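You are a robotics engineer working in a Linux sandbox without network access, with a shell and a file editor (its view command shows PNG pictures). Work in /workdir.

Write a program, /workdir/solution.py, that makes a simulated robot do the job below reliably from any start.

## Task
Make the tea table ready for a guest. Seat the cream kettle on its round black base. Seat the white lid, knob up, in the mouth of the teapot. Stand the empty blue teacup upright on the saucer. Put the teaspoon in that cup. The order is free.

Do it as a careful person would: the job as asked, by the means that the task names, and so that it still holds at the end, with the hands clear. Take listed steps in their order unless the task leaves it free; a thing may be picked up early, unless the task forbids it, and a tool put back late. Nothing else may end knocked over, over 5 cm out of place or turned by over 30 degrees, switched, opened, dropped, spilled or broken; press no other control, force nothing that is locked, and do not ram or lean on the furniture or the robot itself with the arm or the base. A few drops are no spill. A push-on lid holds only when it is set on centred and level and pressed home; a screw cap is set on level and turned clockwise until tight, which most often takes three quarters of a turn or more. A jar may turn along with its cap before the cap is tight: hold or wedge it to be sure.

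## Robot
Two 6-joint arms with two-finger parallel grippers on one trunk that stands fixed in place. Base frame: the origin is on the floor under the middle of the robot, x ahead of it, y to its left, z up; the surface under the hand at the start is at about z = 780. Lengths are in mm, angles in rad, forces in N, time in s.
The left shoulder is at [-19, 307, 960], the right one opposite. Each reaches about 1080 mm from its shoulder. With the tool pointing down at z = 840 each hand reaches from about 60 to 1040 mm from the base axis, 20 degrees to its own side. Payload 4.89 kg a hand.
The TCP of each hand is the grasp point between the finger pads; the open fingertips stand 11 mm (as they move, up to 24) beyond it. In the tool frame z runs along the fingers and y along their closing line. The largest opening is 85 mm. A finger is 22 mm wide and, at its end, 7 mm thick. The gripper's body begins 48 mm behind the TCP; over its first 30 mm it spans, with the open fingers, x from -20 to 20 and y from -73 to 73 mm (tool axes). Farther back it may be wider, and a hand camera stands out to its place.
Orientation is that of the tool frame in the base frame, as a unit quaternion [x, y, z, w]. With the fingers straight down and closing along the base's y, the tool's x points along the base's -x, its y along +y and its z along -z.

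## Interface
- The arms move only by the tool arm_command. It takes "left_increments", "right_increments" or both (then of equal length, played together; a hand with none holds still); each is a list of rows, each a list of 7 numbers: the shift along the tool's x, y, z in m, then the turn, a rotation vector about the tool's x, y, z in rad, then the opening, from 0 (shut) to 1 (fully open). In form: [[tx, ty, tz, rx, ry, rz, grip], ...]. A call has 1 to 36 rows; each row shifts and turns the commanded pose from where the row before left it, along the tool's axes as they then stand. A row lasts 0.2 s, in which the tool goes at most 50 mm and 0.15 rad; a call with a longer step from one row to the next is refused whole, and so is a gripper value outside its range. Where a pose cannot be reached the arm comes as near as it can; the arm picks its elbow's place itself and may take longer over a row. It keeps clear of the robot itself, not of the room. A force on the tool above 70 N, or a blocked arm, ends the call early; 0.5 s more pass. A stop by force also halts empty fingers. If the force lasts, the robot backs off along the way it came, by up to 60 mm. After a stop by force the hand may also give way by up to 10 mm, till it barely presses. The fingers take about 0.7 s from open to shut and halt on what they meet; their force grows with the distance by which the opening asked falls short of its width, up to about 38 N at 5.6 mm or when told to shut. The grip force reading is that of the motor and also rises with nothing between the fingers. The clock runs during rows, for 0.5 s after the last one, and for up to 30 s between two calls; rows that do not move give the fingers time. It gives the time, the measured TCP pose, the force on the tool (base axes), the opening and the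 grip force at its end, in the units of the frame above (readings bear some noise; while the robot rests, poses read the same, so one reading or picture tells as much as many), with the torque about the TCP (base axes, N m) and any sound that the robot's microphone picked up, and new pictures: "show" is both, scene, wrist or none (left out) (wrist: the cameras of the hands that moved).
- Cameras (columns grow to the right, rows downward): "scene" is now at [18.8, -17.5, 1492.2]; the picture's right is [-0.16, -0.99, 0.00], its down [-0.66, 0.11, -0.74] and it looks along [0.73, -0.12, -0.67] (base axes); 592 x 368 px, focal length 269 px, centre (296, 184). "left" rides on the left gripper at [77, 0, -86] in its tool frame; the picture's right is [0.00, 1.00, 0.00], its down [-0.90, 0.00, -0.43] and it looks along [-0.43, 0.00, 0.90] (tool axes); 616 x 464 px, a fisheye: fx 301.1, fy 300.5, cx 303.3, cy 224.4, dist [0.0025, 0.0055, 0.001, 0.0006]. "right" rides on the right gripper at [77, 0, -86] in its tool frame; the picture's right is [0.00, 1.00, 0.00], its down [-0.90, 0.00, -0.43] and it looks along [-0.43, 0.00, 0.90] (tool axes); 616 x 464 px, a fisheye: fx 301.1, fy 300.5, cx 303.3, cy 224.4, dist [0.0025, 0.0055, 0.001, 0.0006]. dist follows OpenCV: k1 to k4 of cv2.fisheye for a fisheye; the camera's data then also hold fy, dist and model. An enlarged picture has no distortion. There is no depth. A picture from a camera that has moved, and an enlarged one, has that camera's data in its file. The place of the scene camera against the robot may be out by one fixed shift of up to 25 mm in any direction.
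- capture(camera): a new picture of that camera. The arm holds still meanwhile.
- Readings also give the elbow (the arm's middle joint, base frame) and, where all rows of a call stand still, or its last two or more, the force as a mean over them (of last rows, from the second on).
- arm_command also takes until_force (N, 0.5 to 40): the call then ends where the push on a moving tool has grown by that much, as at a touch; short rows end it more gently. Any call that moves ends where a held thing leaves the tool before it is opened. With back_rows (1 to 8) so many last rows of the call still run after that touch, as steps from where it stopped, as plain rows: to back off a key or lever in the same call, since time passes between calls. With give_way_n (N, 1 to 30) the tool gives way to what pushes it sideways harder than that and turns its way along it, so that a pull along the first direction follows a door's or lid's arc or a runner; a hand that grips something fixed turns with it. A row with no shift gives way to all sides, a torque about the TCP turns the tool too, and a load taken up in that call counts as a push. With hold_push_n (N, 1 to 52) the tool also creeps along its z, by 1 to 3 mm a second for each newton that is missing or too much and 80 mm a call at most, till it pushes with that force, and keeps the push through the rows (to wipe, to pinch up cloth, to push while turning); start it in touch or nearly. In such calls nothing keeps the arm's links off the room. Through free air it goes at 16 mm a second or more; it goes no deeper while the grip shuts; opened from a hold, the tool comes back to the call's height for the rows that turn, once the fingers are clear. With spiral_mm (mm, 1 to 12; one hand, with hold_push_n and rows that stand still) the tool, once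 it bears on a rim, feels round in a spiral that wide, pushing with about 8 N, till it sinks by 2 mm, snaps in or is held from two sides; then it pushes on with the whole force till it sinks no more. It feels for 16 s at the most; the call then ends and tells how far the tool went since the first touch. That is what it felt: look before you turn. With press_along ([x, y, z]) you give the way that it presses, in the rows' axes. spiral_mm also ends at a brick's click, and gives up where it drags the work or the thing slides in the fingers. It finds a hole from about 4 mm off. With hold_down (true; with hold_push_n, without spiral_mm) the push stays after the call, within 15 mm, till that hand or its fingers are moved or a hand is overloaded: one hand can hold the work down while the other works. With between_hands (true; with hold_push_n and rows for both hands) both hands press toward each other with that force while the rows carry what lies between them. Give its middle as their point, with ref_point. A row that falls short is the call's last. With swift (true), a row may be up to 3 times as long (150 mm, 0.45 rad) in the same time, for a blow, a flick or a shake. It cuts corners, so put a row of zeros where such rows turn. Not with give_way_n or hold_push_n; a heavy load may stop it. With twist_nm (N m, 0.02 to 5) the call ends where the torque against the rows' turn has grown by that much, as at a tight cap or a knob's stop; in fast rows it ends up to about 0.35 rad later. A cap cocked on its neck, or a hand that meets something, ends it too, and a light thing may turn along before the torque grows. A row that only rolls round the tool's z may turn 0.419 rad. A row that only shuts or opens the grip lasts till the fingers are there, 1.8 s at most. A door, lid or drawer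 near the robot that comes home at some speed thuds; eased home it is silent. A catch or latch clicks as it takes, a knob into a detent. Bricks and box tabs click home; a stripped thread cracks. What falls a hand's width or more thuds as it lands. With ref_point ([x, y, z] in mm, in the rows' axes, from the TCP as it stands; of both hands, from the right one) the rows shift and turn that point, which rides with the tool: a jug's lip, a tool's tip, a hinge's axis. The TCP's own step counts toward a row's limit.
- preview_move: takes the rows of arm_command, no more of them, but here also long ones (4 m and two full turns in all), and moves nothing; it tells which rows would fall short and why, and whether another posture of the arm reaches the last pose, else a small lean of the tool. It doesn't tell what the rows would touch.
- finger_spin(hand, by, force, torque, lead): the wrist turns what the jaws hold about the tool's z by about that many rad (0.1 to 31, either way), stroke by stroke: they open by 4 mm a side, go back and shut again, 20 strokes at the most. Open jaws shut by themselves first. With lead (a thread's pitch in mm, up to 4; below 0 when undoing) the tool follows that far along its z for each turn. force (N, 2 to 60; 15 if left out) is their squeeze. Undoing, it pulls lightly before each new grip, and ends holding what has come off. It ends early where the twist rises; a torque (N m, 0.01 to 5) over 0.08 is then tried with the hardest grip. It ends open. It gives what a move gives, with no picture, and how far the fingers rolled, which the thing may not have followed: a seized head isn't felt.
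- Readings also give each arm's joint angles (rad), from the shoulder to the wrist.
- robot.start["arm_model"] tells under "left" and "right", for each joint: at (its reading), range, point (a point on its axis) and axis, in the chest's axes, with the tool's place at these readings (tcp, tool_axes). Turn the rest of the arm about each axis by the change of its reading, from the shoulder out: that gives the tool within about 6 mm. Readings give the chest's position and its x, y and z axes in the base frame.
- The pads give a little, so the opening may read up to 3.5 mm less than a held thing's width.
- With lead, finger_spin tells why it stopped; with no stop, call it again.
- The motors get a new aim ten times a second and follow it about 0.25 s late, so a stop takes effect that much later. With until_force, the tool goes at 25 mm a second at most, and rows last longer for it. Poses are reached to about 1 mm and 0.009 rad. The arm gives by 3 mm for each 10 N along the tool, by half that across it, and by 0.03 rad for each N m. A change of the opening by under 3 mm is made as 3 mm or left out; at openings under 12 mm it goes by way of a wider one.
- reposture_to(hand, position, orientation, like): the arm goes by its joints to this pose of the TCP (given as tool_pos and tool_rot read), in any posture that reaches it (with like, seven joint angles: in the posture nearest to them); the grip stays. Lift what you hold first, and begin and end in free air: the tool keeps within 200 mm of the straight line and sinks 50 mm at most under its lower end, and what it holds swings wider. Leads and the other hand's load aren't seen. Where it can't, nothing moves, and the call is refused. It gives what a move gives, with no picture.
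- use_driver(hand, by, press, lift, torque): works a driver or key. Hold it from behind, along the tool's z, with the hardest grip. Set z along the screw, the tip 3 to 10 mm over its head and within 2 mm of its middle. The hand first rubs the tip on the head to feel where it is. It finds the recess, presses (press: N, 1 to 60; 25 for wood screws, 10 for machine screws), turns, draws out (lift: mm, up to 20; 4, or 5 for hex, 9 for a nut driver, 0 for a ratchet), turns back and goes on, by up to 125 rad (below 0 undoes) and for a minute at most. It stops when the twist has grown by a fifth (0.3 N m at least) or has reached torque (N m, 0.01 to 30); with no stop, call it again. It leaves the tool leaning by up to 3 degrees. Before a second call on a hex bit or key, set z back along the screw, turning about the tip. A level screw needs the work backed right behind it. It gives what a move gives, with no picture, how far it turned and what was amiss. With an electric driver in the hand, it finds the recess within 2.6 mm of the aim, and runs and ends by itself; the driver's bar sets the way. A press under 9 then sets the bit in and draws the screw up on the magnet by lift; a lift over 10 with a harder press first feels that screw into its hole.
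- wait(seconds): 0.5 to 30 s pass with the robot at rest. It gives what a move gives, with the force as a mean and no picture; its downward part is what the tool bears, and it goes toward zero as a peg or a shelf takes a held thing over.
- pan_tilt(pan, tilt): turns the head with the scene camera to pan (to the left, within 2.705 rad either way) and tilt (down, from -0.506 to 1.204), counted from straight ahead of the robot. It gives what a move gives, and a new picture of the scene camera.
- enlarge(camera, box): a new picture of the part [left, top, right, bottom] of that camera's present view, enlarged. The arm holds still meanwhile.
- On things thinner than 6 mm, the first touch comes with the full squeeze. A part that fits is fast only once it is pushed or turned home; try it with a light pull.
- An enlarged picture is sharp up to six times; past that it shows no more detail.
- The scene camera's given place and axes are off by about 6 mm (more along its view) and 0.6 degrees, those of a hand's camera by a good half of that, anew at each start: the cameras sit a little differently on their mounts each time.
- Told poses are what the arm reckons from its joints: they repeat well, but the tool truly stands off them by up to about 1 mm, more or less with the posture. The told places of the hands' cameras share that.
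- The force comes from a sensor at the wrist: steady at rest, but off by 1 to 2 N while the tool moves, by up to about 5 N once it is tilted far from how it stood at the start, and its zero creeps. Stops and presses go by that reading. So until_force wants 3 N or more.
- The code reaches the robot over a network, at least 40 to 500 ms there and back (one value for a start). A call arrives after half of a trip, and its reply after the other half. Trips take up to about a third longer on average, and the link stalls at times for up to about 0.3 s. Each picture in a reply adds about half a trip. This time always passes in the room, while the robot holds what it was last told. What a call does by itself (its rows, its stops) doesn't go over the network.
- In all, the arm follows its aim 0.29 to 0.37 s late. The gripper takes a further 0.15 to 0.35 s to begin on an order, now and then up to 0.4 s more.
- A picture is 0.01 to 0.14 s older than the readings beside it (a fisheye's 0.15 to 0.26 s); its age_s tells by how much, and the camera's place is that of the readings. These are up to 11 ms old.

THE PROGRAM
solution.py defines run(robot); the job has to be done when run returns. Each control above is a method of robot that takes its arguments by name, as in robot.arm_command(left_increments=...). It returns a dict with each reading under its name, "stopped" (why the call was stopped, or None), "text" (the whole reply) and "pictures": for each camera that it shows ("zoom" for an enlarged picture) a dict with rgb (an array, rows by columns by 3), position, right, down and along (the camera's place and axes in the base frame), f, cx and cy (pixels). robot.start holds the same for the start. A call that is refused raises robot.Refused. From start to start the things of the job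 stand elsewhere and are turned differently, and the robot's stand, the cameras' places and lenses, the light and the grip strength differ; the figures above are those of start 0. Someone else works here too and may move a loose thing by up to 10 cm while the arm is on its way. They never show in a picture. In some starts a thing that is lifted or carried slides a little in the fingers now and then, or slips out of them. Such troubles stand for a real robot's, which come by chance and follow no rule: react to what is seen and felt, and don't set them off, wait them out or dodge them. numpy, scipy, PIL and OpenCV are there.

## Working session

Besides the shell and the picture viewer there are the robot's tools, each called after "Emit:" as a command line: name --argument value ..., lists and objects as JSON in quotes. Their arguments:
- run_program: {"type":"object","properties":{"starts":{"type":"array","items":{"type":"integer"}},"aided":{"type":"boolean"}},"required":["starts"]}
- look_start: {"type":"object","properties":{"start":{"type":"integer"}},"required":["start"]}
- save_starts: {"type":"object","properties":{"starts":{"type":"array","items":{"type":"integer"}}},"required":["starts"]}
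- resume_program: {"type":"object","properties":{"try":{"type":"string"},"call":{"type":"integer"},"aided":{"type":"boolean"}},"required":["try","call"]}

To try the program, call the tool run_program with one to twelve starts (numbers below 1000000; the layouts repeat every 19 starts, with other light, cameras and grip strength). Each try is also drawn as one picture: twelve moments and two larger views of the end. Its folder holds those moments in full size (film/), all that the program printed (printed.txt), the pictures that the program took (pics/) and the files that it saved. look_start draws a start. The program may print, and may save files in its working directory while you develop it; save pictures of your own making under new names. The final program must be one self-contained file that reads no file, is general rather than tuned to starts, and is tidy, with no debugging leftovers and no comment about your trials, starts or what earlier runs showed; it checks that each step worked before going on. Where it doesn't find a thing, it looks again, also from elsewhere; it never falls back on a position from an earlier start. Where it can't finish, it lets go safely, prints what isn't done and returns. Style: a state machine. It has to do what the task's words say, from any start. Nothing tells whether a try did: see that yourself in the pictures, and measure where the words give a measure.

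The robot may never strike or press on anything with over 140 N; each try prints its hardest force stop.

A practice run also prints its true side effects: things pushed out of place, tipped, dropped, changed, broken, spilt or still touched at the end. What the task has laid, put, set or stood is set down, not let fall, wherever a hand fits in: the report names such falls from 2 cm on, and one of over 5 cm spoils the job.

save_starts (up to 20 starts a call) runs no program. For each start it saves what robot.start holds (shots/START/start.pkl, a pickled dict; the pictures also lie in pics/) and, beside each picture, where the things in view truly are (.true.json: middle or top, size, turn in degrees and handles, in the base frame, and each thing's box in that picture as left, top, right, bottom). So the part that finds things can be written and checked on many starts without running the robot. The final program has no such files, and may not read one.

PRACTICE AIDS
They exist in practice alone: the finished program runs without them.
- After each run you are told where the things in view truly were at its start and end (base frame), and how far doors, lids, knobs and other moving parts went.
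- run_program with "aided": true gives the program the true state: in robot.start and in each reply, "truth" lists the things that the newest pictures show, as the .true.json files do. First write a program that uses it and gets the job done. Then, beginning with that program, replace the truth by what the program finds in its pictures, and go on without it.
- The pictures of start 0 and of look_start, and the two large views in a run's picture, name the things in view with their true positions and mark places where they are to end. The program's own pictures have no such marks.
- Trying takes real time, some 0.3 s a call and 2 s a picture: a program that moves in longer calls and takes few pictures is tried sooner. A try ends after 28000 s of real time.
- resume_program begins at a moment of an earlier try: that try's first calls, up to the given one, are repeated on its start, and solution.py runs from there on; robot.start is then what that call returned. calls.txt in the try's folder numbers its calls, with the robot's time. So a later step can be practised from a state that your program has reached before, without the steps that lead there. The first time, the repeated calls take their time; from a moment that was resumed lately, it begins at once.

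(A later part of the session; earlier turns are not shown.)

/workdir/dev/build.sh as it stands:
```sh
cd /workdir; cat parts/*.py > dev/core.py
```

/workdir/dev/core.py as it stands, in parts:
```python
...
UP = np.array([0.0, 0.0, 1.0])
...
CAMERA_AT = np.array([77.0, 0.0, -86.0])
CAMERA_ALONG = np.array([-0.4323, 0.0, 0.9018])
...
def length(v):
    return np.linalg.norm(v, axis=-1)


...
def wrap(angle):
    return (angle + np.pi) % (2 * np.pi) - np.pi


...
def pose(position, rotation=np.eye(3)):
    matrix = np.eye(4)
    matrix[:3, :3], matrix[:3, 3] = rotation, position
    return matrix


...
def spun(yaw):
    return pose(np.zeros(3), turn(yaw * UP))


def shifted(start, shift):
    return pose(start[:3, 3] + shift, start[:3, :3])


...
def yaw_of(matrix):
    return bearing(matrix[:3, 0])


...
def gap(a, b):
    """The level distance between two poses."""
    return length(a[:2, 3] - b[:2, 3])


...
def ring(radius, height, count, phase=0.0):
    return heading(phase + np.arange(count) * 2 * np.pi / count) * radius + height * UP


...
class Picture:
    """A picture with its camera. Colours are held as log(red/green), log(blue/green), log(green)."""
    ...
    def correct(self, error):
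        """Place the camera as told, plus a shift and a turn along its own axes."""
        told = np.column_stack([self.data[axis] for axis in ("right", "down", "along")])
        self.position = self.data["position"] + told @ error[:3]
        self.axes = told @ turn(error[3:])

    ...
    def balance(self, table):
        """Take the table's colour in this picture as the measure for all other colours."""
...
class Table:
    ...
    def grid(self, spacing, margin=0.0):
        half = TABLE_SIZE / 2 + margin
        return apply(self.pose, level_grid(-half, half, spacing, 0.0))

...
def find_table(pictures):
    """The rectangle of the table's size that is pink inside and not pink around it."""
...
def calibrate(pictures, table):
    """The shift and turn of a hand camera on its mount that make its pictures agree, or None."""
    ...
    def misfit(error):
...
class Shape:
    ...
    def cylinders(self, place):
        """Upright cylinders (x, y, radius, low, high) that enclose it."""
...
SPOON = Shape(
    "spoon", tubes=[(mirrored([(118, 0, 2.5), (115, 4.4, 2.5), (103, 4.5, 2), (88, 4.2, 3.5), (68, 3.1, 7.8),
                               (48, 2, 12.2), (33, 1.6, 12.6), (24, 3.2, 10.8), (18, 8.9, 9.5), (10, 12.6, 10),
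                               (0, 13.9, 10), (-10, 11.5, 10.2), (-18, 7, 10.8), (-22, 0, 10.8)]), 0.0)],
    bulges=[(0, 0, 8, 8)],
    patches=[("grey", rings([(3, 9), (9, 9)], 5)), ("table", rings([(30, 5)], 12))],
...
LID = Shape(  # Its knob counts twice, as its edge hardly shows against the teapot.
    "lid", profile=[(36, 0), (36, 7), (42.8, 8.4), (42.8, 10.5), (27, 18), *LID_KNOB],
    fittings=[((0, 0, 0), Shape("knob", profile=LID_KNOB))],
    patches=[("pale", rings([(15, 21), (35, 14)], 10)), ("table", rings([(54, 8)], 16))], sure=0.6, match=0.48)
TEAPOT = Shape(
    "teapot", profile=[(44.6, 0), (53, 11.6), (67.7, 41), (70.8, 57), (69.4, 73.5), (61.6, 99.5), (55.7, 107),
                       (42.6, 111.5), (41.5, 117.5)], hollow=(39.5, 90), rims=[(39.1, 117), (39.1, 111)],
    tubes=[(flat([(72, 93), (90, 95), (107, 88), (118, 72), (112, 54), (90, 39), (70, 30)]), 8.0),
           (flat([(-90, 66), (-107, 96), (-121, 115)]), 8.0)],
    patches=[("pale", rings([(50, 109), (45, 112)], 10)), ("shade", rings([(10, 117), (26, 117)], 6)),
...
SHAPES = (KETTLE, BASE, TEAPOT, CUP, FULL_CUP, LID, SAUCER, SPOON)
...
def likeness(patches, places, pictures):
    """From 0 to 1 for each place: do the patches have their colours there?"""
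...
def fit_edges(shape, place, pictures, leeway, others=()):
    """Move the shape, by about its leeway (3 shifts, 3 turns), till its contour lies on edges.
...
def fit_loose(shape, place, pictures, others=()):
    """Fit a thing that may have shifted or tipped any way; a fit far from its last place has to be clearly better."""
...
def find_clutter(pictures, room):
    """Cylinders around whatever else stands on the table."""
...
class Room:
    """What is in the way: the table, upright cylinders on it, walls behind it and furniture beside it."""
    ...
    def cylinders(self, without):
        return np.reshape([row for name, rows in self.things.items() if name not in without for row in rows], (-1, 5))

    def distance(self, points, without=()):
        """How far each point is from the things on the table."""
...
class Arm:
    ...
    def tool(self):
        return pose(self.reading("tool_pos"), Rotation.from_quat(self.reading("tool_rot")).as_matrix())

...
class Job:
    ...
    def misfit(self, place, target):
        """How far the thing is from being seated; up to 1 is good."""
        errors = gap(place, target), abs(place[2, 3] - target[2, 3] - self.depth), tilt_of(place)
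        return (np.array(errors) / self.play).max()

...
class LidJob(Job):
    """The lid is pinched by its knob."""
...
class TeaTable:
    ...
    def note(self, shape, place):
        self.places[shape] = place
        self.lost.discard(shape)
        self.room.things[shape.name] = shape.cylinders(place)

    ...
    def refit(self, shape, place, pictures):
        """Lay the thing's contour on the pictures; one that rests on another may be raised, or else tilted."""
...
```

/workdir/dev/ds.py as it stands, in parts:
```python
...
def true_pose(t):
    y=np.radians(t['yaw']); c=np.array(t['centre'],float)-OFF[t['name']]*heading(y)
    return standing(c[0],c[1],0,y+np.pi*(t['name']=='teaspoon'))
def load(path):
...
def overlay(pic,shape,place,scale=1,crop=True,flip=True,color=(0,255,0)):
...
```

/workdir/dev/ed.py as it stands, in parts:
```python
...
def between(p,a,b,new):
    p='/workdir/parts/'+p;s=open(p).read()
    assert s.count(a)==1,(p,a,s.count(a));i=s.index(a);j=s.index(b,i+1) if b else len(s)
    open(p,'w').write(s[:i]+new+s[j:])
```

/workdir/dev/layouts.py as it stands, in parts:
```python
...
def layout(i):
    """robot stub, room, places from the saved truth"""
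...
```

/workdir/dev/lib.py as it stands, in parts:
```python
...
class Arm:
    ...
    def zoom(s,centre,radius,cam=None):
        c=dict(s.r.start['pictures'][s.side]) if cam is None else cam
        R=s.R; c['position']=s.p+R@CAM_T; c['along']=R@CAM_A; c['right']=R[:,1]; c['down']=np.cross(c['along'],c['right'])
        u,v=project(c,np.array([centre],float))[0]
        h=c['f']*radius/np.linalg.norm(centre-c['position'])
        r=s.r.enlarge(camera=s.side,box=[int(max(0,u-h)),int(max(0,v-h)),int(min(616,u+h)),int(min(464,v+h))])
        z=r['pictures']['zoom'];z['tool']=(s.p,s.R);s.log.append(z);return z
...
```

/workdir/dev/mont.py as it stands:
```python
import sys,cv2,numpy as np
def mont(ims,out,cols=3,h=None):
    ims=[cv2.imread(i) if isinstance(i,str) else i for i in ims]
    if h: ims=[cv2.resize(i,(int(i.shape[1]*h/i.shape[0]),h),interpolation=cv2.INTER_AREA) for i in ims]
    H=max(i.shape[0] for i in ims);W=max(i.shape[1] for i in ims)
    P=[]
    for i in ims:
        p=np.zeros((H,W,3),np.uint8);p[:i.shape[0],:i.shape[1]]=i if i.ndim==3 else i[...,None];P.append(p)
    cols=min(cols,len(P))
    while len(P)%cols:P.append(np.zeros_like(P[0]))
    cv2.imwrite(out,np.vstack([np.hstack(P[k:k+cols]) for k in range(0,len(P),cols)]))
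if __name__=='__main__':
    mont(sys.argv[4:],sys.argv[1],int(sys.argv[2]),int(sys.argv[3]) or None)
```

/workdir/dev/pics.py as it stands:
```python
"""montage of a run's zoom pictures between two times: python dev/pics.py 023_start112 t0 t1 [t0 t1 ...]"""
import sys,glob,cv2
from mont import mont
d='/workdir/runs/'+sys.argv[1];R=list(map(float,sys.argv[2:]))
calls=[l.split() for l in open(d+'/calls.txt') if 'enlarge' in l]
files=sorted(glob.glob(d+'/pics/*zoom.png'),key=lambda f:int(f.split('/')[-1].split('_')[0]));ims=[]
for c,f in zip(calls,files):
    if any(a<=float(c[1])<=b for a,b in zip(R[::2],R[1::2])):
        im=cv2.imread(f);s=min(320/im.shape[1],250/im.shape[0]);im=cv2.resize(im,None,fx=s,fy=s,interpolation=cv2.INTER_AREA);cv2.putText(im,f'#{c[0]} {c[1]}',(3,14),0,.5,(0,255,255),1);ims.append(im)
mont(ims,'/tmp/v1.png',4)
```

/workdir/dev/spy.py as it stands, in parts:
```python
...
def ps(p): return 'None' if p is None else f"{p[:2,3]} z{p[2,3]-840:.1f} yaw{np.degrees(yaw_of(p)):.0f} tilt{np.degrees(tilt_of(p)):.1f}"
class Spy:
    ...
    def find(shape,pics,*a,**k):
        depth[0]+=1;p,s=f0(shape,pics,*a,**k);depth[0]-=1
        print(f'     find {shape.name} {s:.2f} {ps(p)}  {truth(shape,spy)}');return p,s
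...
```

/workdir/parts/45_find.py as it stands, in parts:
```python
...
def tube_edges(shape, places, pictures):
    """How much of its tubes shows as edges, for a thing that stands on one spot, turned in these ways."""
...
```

View /tmp/v1.png

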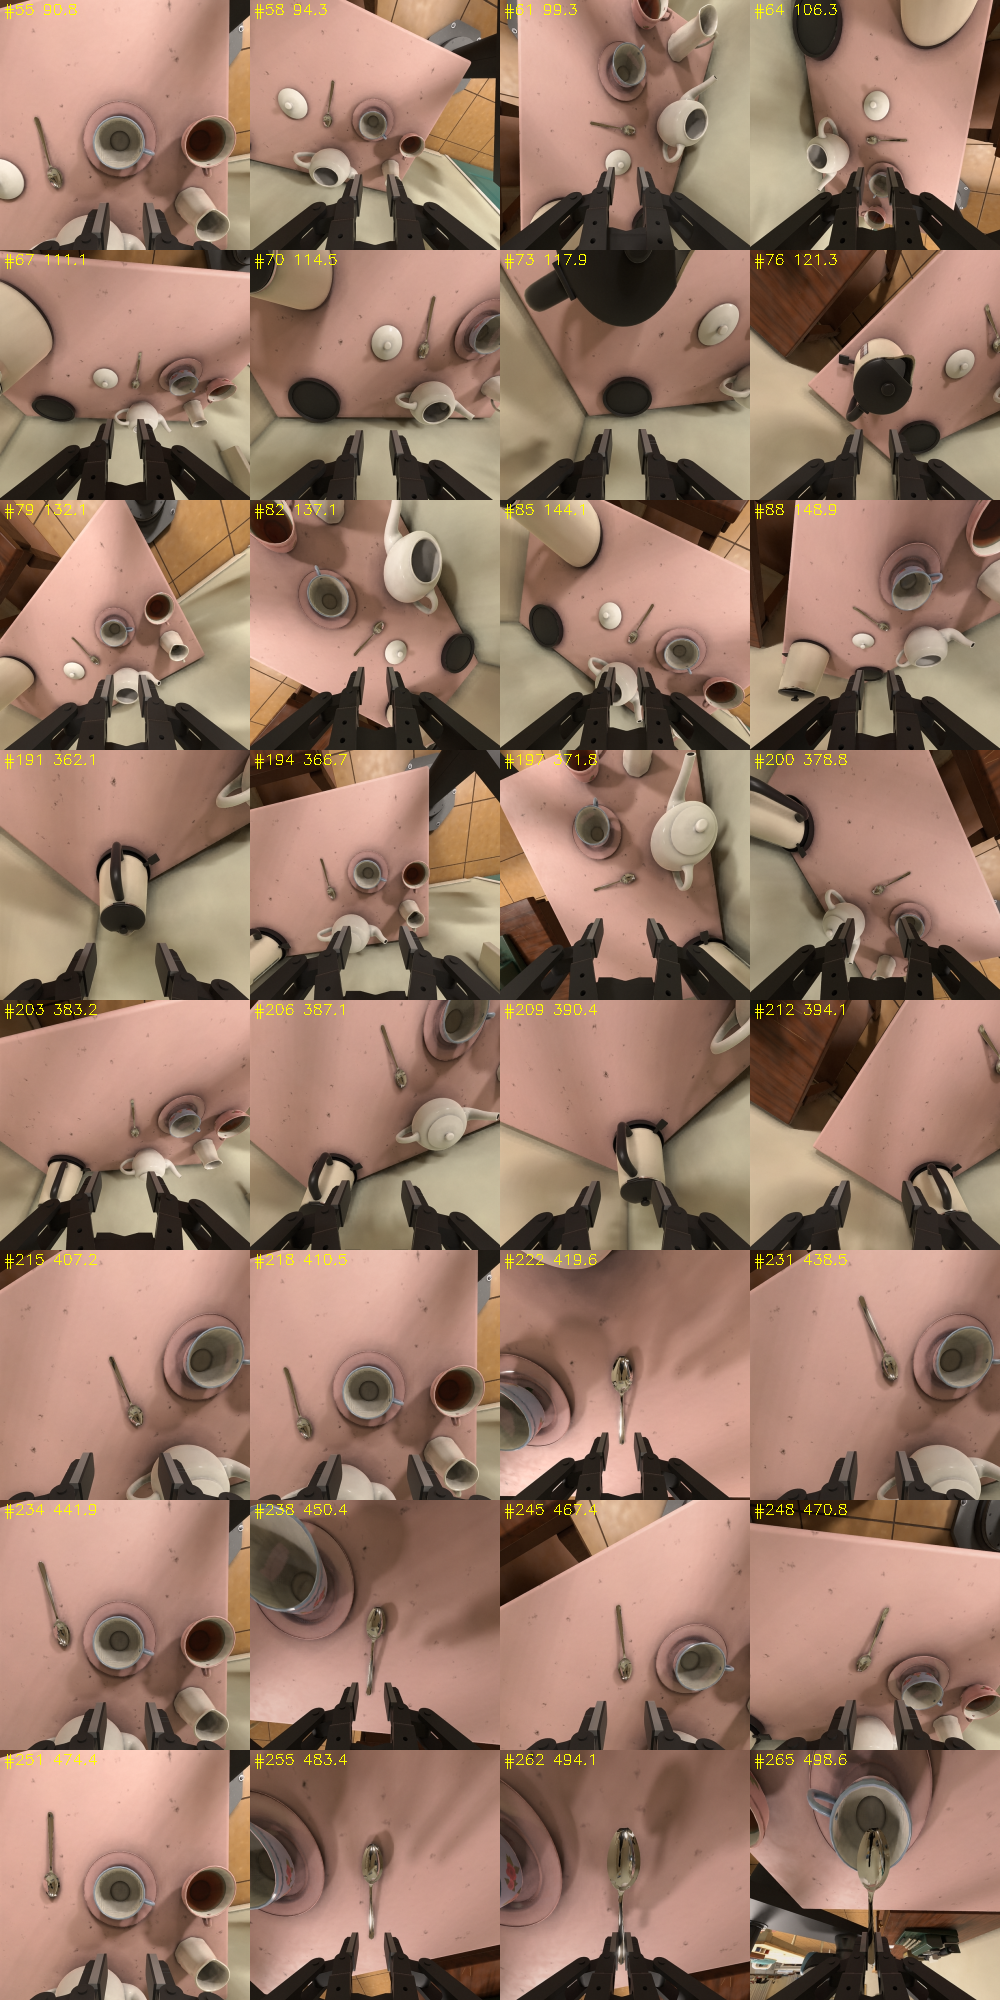

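```bash
cd /workdir; cat parts/20_picture.py parts/30_calib.py; cat runs/029_start301/pics/005_zoom.json; echo; cat dev/driver.py; cat dev/ds.py
```

```text
# ---------------------------------------------------------------- pictures

class Picture:
    """A picture with its camera. Colours are held as log(red/green), log(blue/green), log(green)."""

    def __init__(self, data, tool=None, opening=FULL_OPENING):
        self.data, self.tool, self.opening = data, tool, opening
        self.size = np.array(data["rgb"].shape[1::-1])
        self.smooth = cv2.GaussianBlur(data["rgb"].astype(np.float32), (0, 0), 0.8)
        log = np.log(self.smooth + 4)
        self.colour = np.dstack([log[..., 0] - log[..., 1], log[..., 2] - log[..., 1], log[..., 1]])
        self.table_colour = np.array([0.27, -0.13, 4.8], np.float32)
        self.layers = {}
        self.correct(np.zeros(6))

    def correct(self, error):
        """Place the camera as told, plus a shift and a turn along its own axes."""
        told = np.column_stack([self.data[axis] for axis in ("right", "down", "along")])
        self.position = self.data["position"] + told @ error[:3]
        self.axes = told @ turn(error[3:])

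    def project(self, points):
        local = (points - self.position) @ self.axes
        side, depth = local[..., :2], local[..., 2:]
        if self.data.get("model") == "fisheye":
            flat = unit(side) * np.arctan2(length(side)[..., None], depth)
        else:
            flat = side / np.maximum(depth, 1e-3)
        return flat * self.data["f"] + (self.data["cx"], self.data["cy"])

    def rays(self, pixels):
        """The rays of these pixels of an undistorted picture."""
        side = (pixels - np.array([self.data["cx"], self.data["cy"]])) / self.data["f"]
        return unit(side @ self.axes[:, :2].T + self.axes[:, 2])

    def on_level(self, pixels, z):
        rays = self.rays(pixels)
        return self.position + rays * ((z - self.position[2]) / rays[..., 2:])

    def read(self, layer, pixels):
        count = pixels.size // 2
        grid = np.resize((pixels - 0.5).astype(np.float32), (count // 1000 + 1, 1000, 2))
        values = cv2.remap(layer, grid, None, cv2.INTER_LINEAR, borderMode=cv2.BORDER_REPLICATE)
        return values.reshape(-1, *layer.shape[2:])[:count].reshape(pixels.shape[:-1] + layer.shape[2:])

    def shows(self, points):
        """Which points lie in the picture, not hidden by the fingers."""
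        pixels = self.project(points)
        seen = (pixels > 6).all(-1) & (pixels < self.size - 6).all(-1)
        if self.tool is None:
            return seen
        eye, local = (apply(np.linalg.inv(self.tool), p) for p in (self.position, points))
        rays, tip, free = local - eye, fingertip(self.opening) + 3, True
        for x, reach in ((22.0, -12.0), (-11.0, tip), (13.0, tip)):
            share = (x - eye[0]) / np.minimum(rays[..., 0], -1e-6)
            out, z = np.abs(eye[1] + share * rays[..., 1]) - self.opening / 2, eye[2] + share * rays[..., 2]
            free &= (share > 1) | (z > reach) | ((out < -3) & (z > -28))
        return seen & (free | ((out > 15 + 0.3 * (tip - z)) & (z > tip - 42)))

    def pinkness(self):
        """Per pixel, from 0 to 1: could this be the table top, in whatever light?"""
        red, blue, bright = np.moveaxis(self.colour, -1, 0)
        return (ramp(red, 0.1, 0.17) * ramp(red, 0.48, 0.4) * ramp(red + blue, -0.02, 0.06)
                * ramp(blue, -0.3, -0.23) * ramp(bright, 3.7, 4.0))

    def balance(self, table):
        """Take the table's colour in this picture as the measure for all other colours."""
        points = table.grid(10.0).reshape(-1, 3)
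        pixels = self.project(points[self.shows(points)])
        if len(pixels):
            pink = self.read(self.colour, pixels)[self.read(self.pinkness(), pixels) > 0.5]
            if len(pink) > 15:
                self.table_colour = np.median(pink, axis=0)

    def layer(self, colour):
        """Per pixel, from 0 to 1: how well it has this colour, and whether the room shows there."""
        if not self.layers:
            red, blue, bright = np.moveaxis(self.colour - self.table_colour, -1, 0)
            grey, slope = ramp(red, -0.06, -0.12), np.hypot(*np.gradient(bright + blue))
            layers = {
                "table": ramp(np.abs(red), 0.11, 0.06) * ramp(bright, -1.1, -0.8),
                "grey": grey,
                "pale": grey * ramp(bright, -0.6, -0.1),
                "shade": grey * ramp(bright, 0.0, -0.5),
                "dark": ramp(bright, -0.5, -0.85) * ramp(red, 0.15, 0.05),
                "tea": ramp(red, 0.12, 0.25) * ramp(bright, -0.4, -0.8),
                "blue": spread_out(ramp(blue - red, 0.24, 0.32) * ramp(blue, 0.03, 0.08), 3),
                "flower": spread_out(ramp(np.abs(red), 0.12, 0.25), 6),
                "edge": spread_out(ramp(slope, 0.015, 0.04), 2)}
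            pixels = level_grid((0, 0), self.size, 8, 0).transpose(1, 0, 2)[..., :2] + 4
            free = self.shows(self.position + 1000 * self.rays(pixels)).astype(np.float32)
            free = cv2.resize(free, None, fx=8, fy=8)[:self.size[1], :self.size[0]]
            self.layers = {name: np.dstack([layer * free, free]).astype(np.float32) for name, layer in layers.items()}
        return self.layers[colour]


def spread_out(layer, pixels):
    return cv2.blur(cv2.dilate(layer, np.ones((2 * pixels - 1,) * 2)), (pixels + 1,) * 2)


def ramp(value, zero, one):
    return np.clip((value - zero) / (one - zero), 0, 1)


def level_grid(low, high, spacing, z):
    x, y = np.meshgrid(np.arange(low[0], high[0], spacing), np.arange(low[1], high[1], spacing),
                       indexing="ij")
    return np.stack([x, y, np.full_like(x, z, float)], -1)


class Table:
    """The table top; its frame lies in its middle, x along the long side."""

    def __init__(self, x, y, yaw):
        self.pose = standing(x, y, yaw=yaw)
        self.inverse = np.linalg.inv(self.pose)

    def grid(self, spacing, margin=0.0):
        half = TABLE_SIZE / 2 + margin
        return apply(self.pose, level_grid(-half, half, spacing, 0.0))

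    def inset(self, points):
        """How far the points lie inside the table's outline."""
        return (TABLE_SIZE / 2 - np.abs(apply(self.inverse, points)[..., :2])).min(-1)


def find_table(pictures):
    """The rectangle of the table's size that is pink inside and not pink around it."""
    pinkness = [picture.pinkness() for picture in pictures]

    def search(x, y, yaws, reach, spacing):
        best = (-np.inf, None)
        inner = np.round(TABLE_SIZE / spacing / 2).astype(int) * 2 + 1
        outer = inner + 2 * int(60 / spacing)
        for yaw in yaws:
            points = Table(x, y, yaw).grid(spacing, reach + 60)
            vote, weight = 0, 1e-6
            for picture, pink in zip(pictures, pinkness):
                trust = picture.shows(points) * (0.1 if picture.tool is None else 1.0)
                vote = vote + trust * (picture.read(pink, picture.project(points)) - 0.3)
                weight = weight + trust
            vote = vote / np.maximum(weight, 0.25)
            inside, around = (cv2.boxFilter(vote, -1, tuple(size[::-1].tolist()), normalize=False,
                                            borderType=cv2.BORDER_CONSTANT) for size in (inner, outer))
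            score = (2 * inside - around) / inner.prod()
            at = np.unravel_index(score.argmax(), score.shape)
            best = max(best, (score[at], (*points[at][:2], yaw)), key=lambda entry: entry[0])
        return best

    _, (x, y, yaw) = search(700, 0, np.radians(np.arange(-90, 90, 5)), 800, 20.0)
    _, (x, y, yaw) = search(x, y, yaw + np.radians(np.arange(-6, 7, 1.5)), 60, 8.0)
    score, place = search(x, y, yaw + np.radians(np.arange(-1, 1.1, 0.5)), 20, 5.0)
    return Table(*place) if score > 0.08 else None


# ---------------------------------------------------------------- camera calibration

def match_specks(pictures, table):
    """Specks of the table top found in two pictures: (picture, pixel, other picture, pixel) each."""
    spacing, patch, reach = 0.8, 11, 22
    points = table.grid(spacing)
    inside = table.inset(points) > 15
    maps = []
    for picture in pictures:
        pixels = picture.project(points)
        pink = (picture.read(picture.pinkness(), pixels) > 0.5).astype(np.uint8)
        bare = cv2.morphologyEx(pink, cv2.MORPH_CLOSE, np.ones((9, 9))) * (inside & picture.shows(points))
        bare = cv2.erode(bare, np.ones((2 * patch + 5,) * 2))
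        bright = cv2.GaussianBlur(picture.read(picture.colour[..., 2].copy(), pixels), (0, 0), 1.0)
        maps.append((bright - cv2.GaussianBlur(bright, (0, 0), 5.0), bare))

    def summit(before, top, after):
        return 0.5 * (before - after) / (before - 2 * top + after)

    matches, wide = [], patch + reach
    for i, (detail, bare) in enumerate(maps):
        specks = cv2.goodFeaturesToTrack(detail, 70, 0.01, 15, mask=bare, blockSize=7)
        for column, row in ([] if specks is None else specks.reshape(-1, 2).astype(int)):
            if min(row, column, len(detail) - 1 - row, detail.shape[1] - 1 - column) < wide:
                continue
            speck = detail[row - patch:row + patch + 1, column - patch:column + patch + 1]
            for j in range(i + 1, len(maps)):
                if not maps[j][1][row, column]:
                    continue
                window = maps[j][0][row - wide:row + wide + 1, column - wide:column + wide + 1]
                fit = cv2.matchTemplate(window, speck, cv2.TM_CCOEFF_NORMED)
                r, c = np.unravel_index(fit.argmax(), fit.shape)
                if fit[r, c] > 0.75 and 0 < min(r, c) and max(r, c) < 2 * reach:
                    step = (r - reach + summit(*fit[r - 1:r + 2, c]), c - reach + summit(*fit[r, c - 1:c + 2]))
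                    there = points[row, column] + table.pose[:3, :2] @ step * spacing
                    matches.append((i, *pictures[i].project(points[row, column]), j, *pictures[j].project(there)))
    return np.array(matches).reshape(-1, 6)


def calibrate(pictures, table):
    """The shift and turn of a hand camera on its mount that make its pictures agree, or None."""
    matches = match_specks(pictures, table)
    if len(matches) < 40:
        return None
    spread = np.array([4, 4, 4, 0.006, 0.006, 0.006])

    def misfit(error):
        places = np.zeros((2, len(matches), 3))
        for index, picture in enumerate(pictures):
            picture.correct(error * spread)
            for side, seen in enumerate((matches[:, :3], matches[:, 3:])):
                own = seen[:, 0] == index
                places[side, own] = picture.on_level(seen[own, 1:], TABLE_Z)
        return np.r_[(places[0] - places[1])[:, :2].ravel(), 0.5 * error]

    error = least_squares(misfit, np.zeros(6), loss="soft_l1", f_scale=0.7).x
    error = least_squares(misfit, error, loss="cauchy", f_scale=0.5).x
    return error * spread if np.median(np.abs(misfit(error))) < 0.8 else None


{"position": [560.2, -62.7, 1296.6], "right": [-0.5785, 0.8157, -0.0027], "down": [0.7667, 0.5449, 0.3392], "along": [0.2782, 0.1943, -0.9407], "f": 312.0, "cx": 307.3, "cy": 405.9, "age_s": 0.182}
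import sys; sys.path.insert(0,'/workdir/dev')
from spy import *
def run(robot): run_logged(robot)
import sys,pickle; sys.path.insert(0,'/workdir/dev')
from core import *
from mont import mont
np.set_printoptions(precision=2,suppress=True,linewidth=170)
OFF={'floral saucer':0,'floral teacup':12.4,'teaspoon':-48,'teapot lid':0,'teapot':-3,'kettle base':0,'kettle':31.5}
SH={'kettle':KETTLE,'kettle base':BASE,'teapot':TEAPOT,'floral teacup':CUP,'teapot lid':LID,'floral saucer':SAUCER,'teaspoon':SPOON}
def true_pose(t):
    y=np.radians(t['yaw']); c=np.array(t['centre'],float)-OFF[t['name']]*heading(y)
    return standing(c[0],c[1],0,y+np.pi*(t['name']=='teaspoon'))
def load(path):
    d=pickle.load(open(path,'rb'))
    table=Table(*d['table'][:2,3],yaw_of(d['table']))
    def mk(data,tool):
        p=Picture(data,tool);p.correct(d['err']);p.balance(table);return p
    d['T']=table;d['S']=[mk(*x) for x in d['survey']];d['C']={n:mk(*x) for n,x in d['close'].items()}
    d['V']=[(n,mk(a,b)) for n,a,b in d.get('sideviews',[])]
    d['P']={n:true_pose(t) for n,t in d['truth'].items() if n in OFF}
    return d
def overlay(pic,shape,place,scale=1,crop=True,flip=True,color=(0,255,0)):
    im=cv2.resize(np.ascontiguousarray(pic.data['rgb'][...,::-1]),None,fx=scale,fy=scale,interpolation=cv2.INTER_CUBIC)
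    im=np.clip(255*(im/255.)**.75,0,255).astype(np.uint8)
    pts,nr=shape.contour(apply(np.linalg.inv(place),pic.position))
    w=apply(place,pts);w=w[pic.shows(w)]
    if not len(w): return im
    px=pic.project(w)*scale-.5
    for u,v in px: cv2.circle(im,(int(u*16),int(v*16)),16,color,-1,cv2.LINE_AA,4)
    if crop:
        c=(px.min(0)+px.max(0))/2;h=(px.max(0)-px.min(0)).max()/2+25
        im=cv2.getRectSubPix(im,(int(2*h),int(2*h)),tuple(c))
    return np.ascontiguousarray(im[::-1,::-1]) if flip else im
```

```bash
cd /workdir; cat > dev/plain.py <<'E'
"""pictures of an unaided run: pics,table=loadplain(run)"""
import sys,glob,json; sys.path.insert(0,'/workdir/dev')
from ds import *
from spy import ps
CAM=np.column_stack([[0,1,0],np.cross(CAMERA_ALONG,[0,1,0]),CAMERA_ALONG])
def rd(f,opening=85):
    d={k:(np.array(v) if isinstance(v,list) else v) for k,v in json.load(open(f[:-3]+'json')).items()};d['rgb']=cv2.imread(f)[...,::-1].copy()
    R=np.column_stack([d[a] for a in ('right','down','along')])@CAM.T
    return Picture(d,None if 'scene' in f else pose(d['position']-R@CAMERA_AT,R),opening)
def loadplain(run):
    d='/workdir/runs/'+run
    calls=[int(l.split()[0]) for l in open(d+'/calls.txt') if 'enlarge' in l]
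    files=dict(zip(calls,sorted(glob.glob(d+'/pics/*zoom.png'),key=lambda f:int(f.split('/')[-1].split('_')[0]))))
    table=find_table([rd(f'{d}/pics/000_{c}.png') for c in ('scene','left','right')])
    S=[rd(files[n]) for n in calls[:7]]
    for p in S: p.balance(table)
    err=calibrate(S,table)
    for p in S: p.correct(err)
    table=find_table(S)
    def mk(n,opening=30):
        p=rd(files[n],opening);p.correct(err);p.balance(table);return p
    return S,mk,table,calls
E
cat > /tmp/s1.py <<'E'
import sys; sys.path.insert(0,'/workdir/dev')
from plain import *
S,mk,table,calls=loadplain('029_start301')
T=true_pose(dict(name='teaspoon',centre=[701,-178,847],yaw=45))
for P in (S,[mk(n,26) for n in range(58,77,3)],[mk(n,26) for n in range(79,98,3)],[mk(n,51) for n in range(194,213,3)]):
    room=Room(table)
    for sh in SHAPES:
        p,s=find(sh,P,room)
        if s>sh.sure and sh is not SPOON: room.things[sh.name]=sh.cylinders(p)
    print(ps(p),round(s,2),'true',ps(T))
    f,share=fit_edges(SPOON,T,P,[10,10,0,0,0,.1]);print('   from truth',ps(f),round(share,2),[round(likeness([x],f[None],P)[0],2) for x in [*SPOON.patches,*SPOON.marks]])
E
python /tmp/s1.py
```

```text
[ 732.2 -154.9] z0.0 yaw-70 tilt0.0 0.32 true [ 734.9 -144.1] z0.0 yaw-135 tilt0.0
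   from truth [ 736.  -144.6] z0.0 yaw-135 tilt0.0 0.98 [np.float64(0.69), np.float64(0.99), np.float64(0.36), np.float64(1.0)]
[ 736.6 -145.8] z0.0 yaw-74 tilt0.0 0.31 true [ 734.9 -144.1] z0.0 yaw-135 tilt0.0
   from truth [ 735.8 -144.5] z0.0 yaw-135 tilt0.0 0.98 [np.float64(0.76), np.float64(0.96), np.float64(0.29), np.float64(1.0)]
[690. 179.] z0.0 yaw81 tilt0.0 0.3 true [ 734.9 -144.1] z0.0 yaw-135 tilt0.0
   from truth [ 736.  -144.4] z0.0 yaw-135 tilt0.0 0.99 [np.float64(0.65), np.float64(0.99), np.float64(0.36), np.float64(1.0)]
[ 735.6 -144.9] z0.0 yaw-135 tilt0.0 0.67 true [ 734.9 -144.1] z0.0 yaw-135 tilt0.0
   from truth [ 735.7 -144.6] z0.0 yaw-135 tilt0.0 0.98 [np.float64(0.65), np.float64(0.98), np.float64(0.35), np.float64(1.0)]
```

```bash
cd /workdir; cat > /tmp/e1.py <<'E'
from ed import *
between('45_find.py','def turned_right','def find_clutter','''def summits(scores, points, apart, count):
    """The indices of the best scores whose points lie that far apart."""
    order = np.argsort(-scores)
    for _ in range(count):
        if len(order):
            yield order[0]
            order = order[length(points[order] - points[order[0]]) > apart]


def turned_right(shape, place, pictures):
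    """The likeliest places of a thing that stands about here, turned so that its marks and tubes fit."""
    spins = np.array([spun(yaw) for yaw in np.arange(0, 2 * np.pi, 0.04)])
    if len(shape.profile):
        places = fit_edges(shape, place, pictures, [10, 10, 0, 0, 0, 0])[0] @ spins
        scores, count = tube_edges(shape, places, pictures), 1
    else:
        places = np.concatenate([shifted(place, shift) @ spins for shift in (0, *ring(3.0, 0, 5))])
        scores, count = 1.0, 5
    scores = scores * likeness(shape.marks, places, pictures)
    return places[list(summits(scores, places[:, :3, 0], 0.25, count))]


def find(shape, pictures, room, near=None, beside=()):
    """The most likely place of an upright thing on the table, and how sure it is (0 to 1)."""
    points = room.table.grid(6.0).reshape(-1, 3)
    if near is not None:
        points = points[length(points[:, :2] - near[:2, 3]) < 150]
    points = points[room.distance(points + 8 * UP, [shape.name, "clutter", *beside]) > 5]
    places = np.tile(np.eye(4), (len(points), 1, 1))
    places[:, :3, 3] = points
    scores = likeness(shape.patches, places, pictures)
    best = (None, 0.0)
    for index in summits(scores, points, 25, 4):
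        if scores[index] < max(0.25, best[1]):
            break
        for guess in turned_right(shape, places[index], pictures) if shape.marks else [places[index]]:
            place, share = fit_edges(shape, guess, pictures, [10, 10, 0, 0, 0, 0.1 * bool(shape.marks)])
            sure = likeness([*shape.patches, *shape.marks], place[None], pictures)[0] * share
            best = max(best, (place, sure), key=lambda entry: entry[1])
    return best


''')
E
cat dev/ed.py; PYTHONPATH=dev python /tmp/e1.py; sh dev/build.sh; grep -n "^def " parts/45_find.py; ls dev; cat dev/layouts.py; ls runs | tr '\n' ' '; du -sh runs; df -h . | tail -1
```

```text
def edit(p,*pairs):
    p='/workdir/parts/'+p;s=open(p).read()
    for a,b in pairs:
        assert s.count(a)==1,(p,a,s.count(a))
        s=s.replace(a,b)
    open(p,'w').write(s)
def between(p,a,b,new):
    p='/workdir/parts/'+p;s=open(p).read()
    assert s.count(a)==1,(p,a,s.count(a));i=s.index(a);j=s.index(b,i+1) if b else len(s)
    open(p,'w').write(s[:i]+new+s[j:])
6:def likeness(patches, places, pictures):
16:def edge_strength(picture, points, across, offsets):
25:def visible_contour(shape, place, picture, others=()):
35:def fit_edges(shape, place, pictures, leeway, others=()):
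75:def fit_loose(shape, place, pictures, others=()):
87:def tube_edges(shape, places, pictures):
101:def summits(scores, points, apart, count):
110:def turned_right(shape, place, pictures):
123:def find(shape, pictures, room, near=None, beside=()):
143:def find_clutter(pictures, room):
__pycache__
build.sh
calib.py
core.py
driver.py
droptest.py
ds.py
ed.py
fitshape.py
inhand.pkl
inhand.py
kdroptest.py
ktest.py
layouts.py
lib.py
logged.py
meas.py
mont.py
pics.py
plain.py
room.py
seg.sh
shapes0.py
shoves.py
sim.py
solution_023.py
solution_029.py
spoontest.py
spy.py
stats.py
summ.py
t_close.py
t_find.py
t_survey.py
t_table.py
tables.pkl
topview.py
viewdata.py
wraptest.py
from ds import *
import json,glob,types
def layout(i):
    """robot stub, room, places from the saved truth"""
    start=pickle.load(open(f'/workdir/shots/{i}/start.pkl','rb'))
    T=[]
    for k in (i,i+19):
        for f in glob.glob(f'/workdir/shots/{k}/pics/*.true.json'):
            j=json.load(open(f)); T+= j if isinstance(j,list) else j.get('things',j.get('truth',[]))
    D={};other=[]
    for t in T:
        if 'size' not in t or t['centre'][2]>1000: continue
        if t['name']=='milk jug' or t['name']=='floral teacup' and (abs(t['yaw']-45)<.5 and t['centre'][1]>-100 or t['centre'][0]<350): other.append((*t['centre'][:2],55,840,965 if t['name']=='milk jug' else 897))
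        else: D[t['name']]=t
    table=Table(718,457,0) if i==7 else Table(798,-220,-np.pi/4)
    room=Room(table);P={SH[n]:true_pose(t) for n,t in D.items() if n in SH}
    room.things={sh.name:sh.cylinders(p) for sh,p in P.items()};room.things['clutter']=list(set(other))
    arm=Arm(types.SimpleNamespace(start=start),'left' if i==7 else 'right',room)
    return arm,room,P
if __name__=='__main__':
    import time
    for i in range(19):
        arm,room,P=layout(i);pl=Planner(arm);o=f'{i:2d}'
        for job in (CupJob(),LidJob(),KettleJob(),SpoonJob()):
            if job.thing not in P or job.target not in P: o+=f' | {job.thing.name} n/a';continue
            t0=time.time();plan=pl.plan(job,P[job.thing],P[job.target])
            o+=f' | {job.thing.name} '+('NONE' if plan is None else f'{plan.grip.cost:.2f}')+f' {time.time()-t0:.1f}s'
            if job.thing is KETTLE: o+=f' rel {np.degrees(wrap(yaw_of(P[KETTLE])-arm.kinematics.outward(P[KETTLE][:3,3])+np.pi)):.0f}'
            end=P[job.target]@(plan.seat if plan else job.seats()[12]);P[job.thing]=end;room.things[job.thing.name]=job.thing.cylinders(end)
        print(o)
002_start1 003_start1 004_start11 005_start11 006_start11 007_start11 008_start11 010_start2 010_start7 011_start3 012_start3 013_start3 014_start1 014_start9 015_start1 016_start1 017_start1 017_start12 017_start14 017_start7 018_start14 019_start14 020_start14 021_start13 021_start14 021_start2 021_start7 021_start8 022_start19 022_start22 022_start23 022_start24 022_start25 022_start28 022_start29 022_start30 022_start33 022_start35 023_start107 023_start110 023_start112 023_start113 023_start115 024_start107 024_start110 024_start112 024_start113 024_start115 025_start200 025_start201 025_start202 025_start203 025_start204 025_start205 025_start206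 025_start207 026_start209 026_start210 026_start211 026_start212 026_start213 027_start200 027_start212 027_start216 028_start212 028_start216 029_start300 029_start301 029_start302 029_start303 029_start304 029_start305 029_start306 029_start307 029_start308 029_start309 2.7G	runs
/dev/vda        252G  4.3G   77G   6% /
```

```bash
cd /workdir; cat > dev/t_all.py <<'E'
"""first survey of many runs: margins of finding. python dev/t_all.py glob"""
import os; os.environ['OMP_NUM_THREADS']='1';os.environ['OPENBLAS_NUM_THREADS']='1'
import sys; sys.path.insert(0,'/workdir/dev')
from plain import *
from layouts import layout
from multiprocessing import Pool
import time
cv2.setNumThreads(0)
def one(run):
    try: S,mk,table,calls=loadplain(run)
    except Exception as e: return run,f'ERR {e}',{}
    T=layout(int(run.split('start')[1])%19)[2];m=TeaTable(None);m.room=Room(table);o='';R={};t0=time.process_time()
    for sh in SHAPES:
        p,s=find(sh,S,m.room);share=0
        if p is not None:
            p,share=m.refit(sh,p,S)
            if s>=sh.sure and share>=sh.match: m.note(sh,p)
        bad=sh not in m.places or sh in T and (gap(p,T[sh])>6 or sh.marks and abs(wrap(yaw_of(p)-yaw_of(T[sh])))>.1)
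        R[sh.name]=(s-sh.sure,share-sh.match)
        if bad or min(R[sh.name])<.07: o+=f' {sh.name} {"BAD" if bad else "low"} {s:.2f} {share:.2f}'
    c=find_clutter(S,m.room)
    if len(c)!=1: o+=f' clutter {np.round(c)}'
    R['cpu']=(time.process_time()-t0,0)
    return run,o,R
if __name__=='__main__':
    runs=sorted({r.split('start')[1]:r.split('/')[-1] for g in sys.argv[1:] for r in sorted(glob.glob('/workdir/runs/'+g))}.values());A=[]
    for run,o,R in Pool(2).imap(one,runs):
        if o: print(run,o,flush=True)
        if R: A.append(R)
    print(len(A),'runs; margins (sure, share) min / 10% / median')
    for k in A[0]: print(k,np.percentile([a[k] for a in A],[0,10,50],axis=0).T.ravel())
E
timeout 570 python dev/t_all.py '02[1-9]*'
```

```text
021_start13 ERR [Errno 2] No such file or directory: '/workdir/runs/021_start13/pics/000_scene.json'
021_start14 ERR [Errno 2] No such file or directory: '/workdir/runs/021_start14/pics/000_scene.json'
021_start2 ERR [Errno 2] No such file or directory: '/workdir/runs/021_start2/pics/000_scene.json'
021_start7 ERR [Errno 2] No such file or directory: '/workdir/runs/021_start7/pics/000_scene.json'
021_start8 ERR [Errno 2] No such file or directory: '/workdir/runs/021_start8/pics/000_scene.json'
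022_start19 ERR [Errno 2] No such file or directory: '/workdir/runs/022_start19/pics/000_scene.json'
022_start22 ERR [Errno 2] No such file or directory: '/workdir/runs/022_start22/pics/000_scene.json'
022_start23 ERR [Errno 2] No such file or directory: '/workdir/runs/022_start23/pics/000_scene.json'
022_start24 ERR [Errno 2] No such file or directory: '/workdir/runs/022_start24/pics/000_scene.json'
022_start25 ERR [Errno 2] No such file or directory: '/workdir/runs/022_start25/pics/000_scene.json'
022_start28 ERR [Errno 2] No such file or directory: '/workdir/runs/022_start28/pics/000_scene.json'
022_start29 ERR [Errno 2] No such file or directory: '/workdir/runs/022_start29/pics/000_scene.json'
022_start30 ERR [Errno 2] No such file or directory: '/workdir/runs/022_start30/pics/000_scene.json'
022_start33 ERR [Errno 2] No such file or directory: '/workdir/runs/022_start33/pics/000_scene.json'
022_start35 ERR [Errno 2] No such file or directory: '/workdir/runs/022_start35/pics/000_scene.json'
29 runs; margins (sure, share) min / 10% / median
kettle [0.2 0.2 0.3 0.2 0.3 0.3]
base [0.3 0.4 0.5 0.2 0.3 0.3]
teapot [0.3 0.3 0.3 0.3 0.3 0.3]
cup [0.4 0.4 0.5 0.3 0.3 0.3]
full cup [0.1 0.2 0.3 0.2 0.3 0.3]
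lid [0.2 0.3 0.3 0.4 0.4 0.5]
saucer [0.2 0.3 0.3 0.3 0.3 0.4]
spoon [0.2 0.3 0.4 0.3 0.3 0.4]
cpu [4.5 4.8 5.8 0.  0.  0. ]
```

```bash
cd /workdir/dev; python pics.py 029_start307 165 275; awk '$2>165 && $2<275' ../runs/029_start307/calls.txt | sed 's/ s arm_command/a/;s/ s wait/w/;s/ s enlarge/E/' | tr '\n' ';' | cut -c1-1500
```

```text
82 166.1a;83 167.4a;84 168.7a;85 171.9a;86 173.8a;87 177.6a;88 182.5a;89 184.1w;90 184.6E;91 188.2a;92 189.8w;93 190.4E;94 193.4a;95 194.9w;96 195.4E;97 198.3a;98 201.3a;99 202.8w;100 203.3E;101 207.8a;102 209.1a;103 210.4a;104 212.5a;105 215.0a;106 216.5w;107 217.0E;108 220.9a;109 222.4w;110 222.9E;111 224.7a;112 226.8a;113 228.1a;114 229.4a;115 233.1a;116 234.7w;117 235.2E;118 237.3w;119 237.9E;120 241.2a;121 245.0a;122 247.3a;123 248.6a;124 250.0a;125 253.5a;126 255.6a;127 259.1a;128 261.4a;129 262.9w;130 263.5E;131 266.6a;132 268.1w;133 268.7E;134 271.1a;135 274.2a;
```

View /tmp/v1.png

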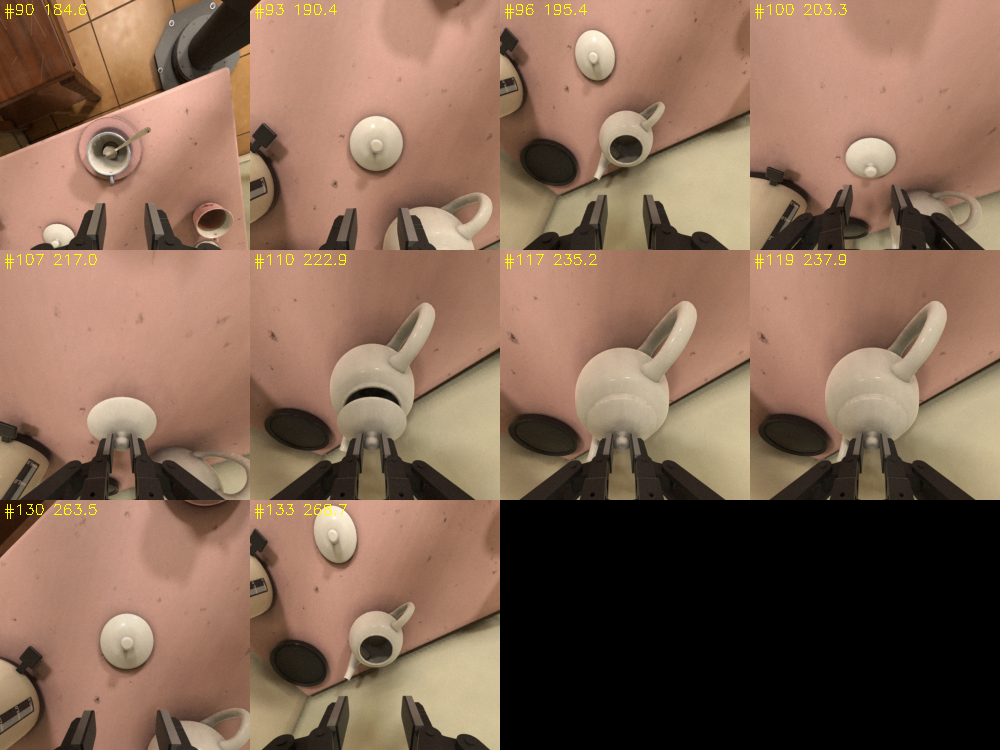

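```bash
cd /workdir; cat > /tmp/s1.py <<'E'
import sys; sys.path.insert(0,'/workdir/dev')
from plain import *
from layouts import layout
S,mk,table,calls=loadplain('029_start307');T=layout(307%19)[2]
pot,s=fit_edges(TEAPOT,T[TEAPOT],[mk(96,51)],[6,6,0,0,0,.04]);print(ps(pot),s,ps(T[TEAPOT]))
lid,s=fit_edges(LID,T[LID],[mk(100,44)],[6,6,0,0,0,0]);print(ps(lid),s)
p=mk(107,18);r,s=fit_loose(LID,shifted(lid,25*UP),[p]);print(107,ps(r),s);held=np.linalg.inv(p.tool)@r;ims=[]
for n in (110,117,119):
    p=mk(n,18);g=p.tool@held;r,s=fit_loose(LID,g,[p],[(TEAPOT,pot)]);print(n,ps(g),'->',ps(r),s,'near',*[(ps(a),b) for a,b in [fit_edges(LID,g,[p],[3,3,3,.03,.03,.03],[(TEAPOT,pot)])]]);held=np.linalg.inv(p.tool)@r
    if n==110: pot,s=fit_edges(TEAPOT,pot,[p],[6,6,0,0,0,.04],[(LID,r)]);print(ps(pot),s)
    print(LidJob().misfit(r,pot))
    ims+=[overlay(p,LID,g,2),overlay(p,LID,r,2)]
mont(ims[:4],'/tmp/v1.png',4)
E
python /tmp/s1.py
```

```text
[ 952.5 -155.6] z0.0 yaw154 tilt0.0 0.8184438040345822 [ 953.3 -154.7] z0.0 yaw154 tilt0.0
[ 808.4 -267.9] z0.0 yaw-120 tilt0.0 0.9097222222222222
107 [ 808.5 -268.2] z24.2 yaw-120 tilt0.2 0.8773584905660378
110 [ 952.7 -156.2] z133.3 yaw-116 tilt0.0 -> [ 952.5 -156.3] z133.3 yaw-116 tilt0.0 0.8962264150943396 near ('[ 952.5 -156.3] z133.3 yaw-116 tilt0.0', np.float64(0.8962264150943396))
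[ 952.5 -155.7] z0.0 yaw154 tilt0.0 0.8461538461538461
7.9274447479328956
117 [ 952.7 -155.9] z108.3 yaw-116 tilt0.5 -> [ 953.2 -156.3] z110.6 yaw-117 tilt13.5 0.7717391304347826 near ('[ 953.4 -156.2] z108.1 yaw-116 tilt0.5', np.float64(0.7058823529411765))
3.3628385854332876
119 [ 953.2 -156.3] z110.6 yaw-117 tilt13.5 -> [ 952.6 -156.4] z110.5 yaw-117 tilt13.4 0.5909090909090909 near ('[ 952.6 -156.4] z110.5 yaw-117 tilt13.4', np.float64(0.5909090909090909))
3.352233280558509
```

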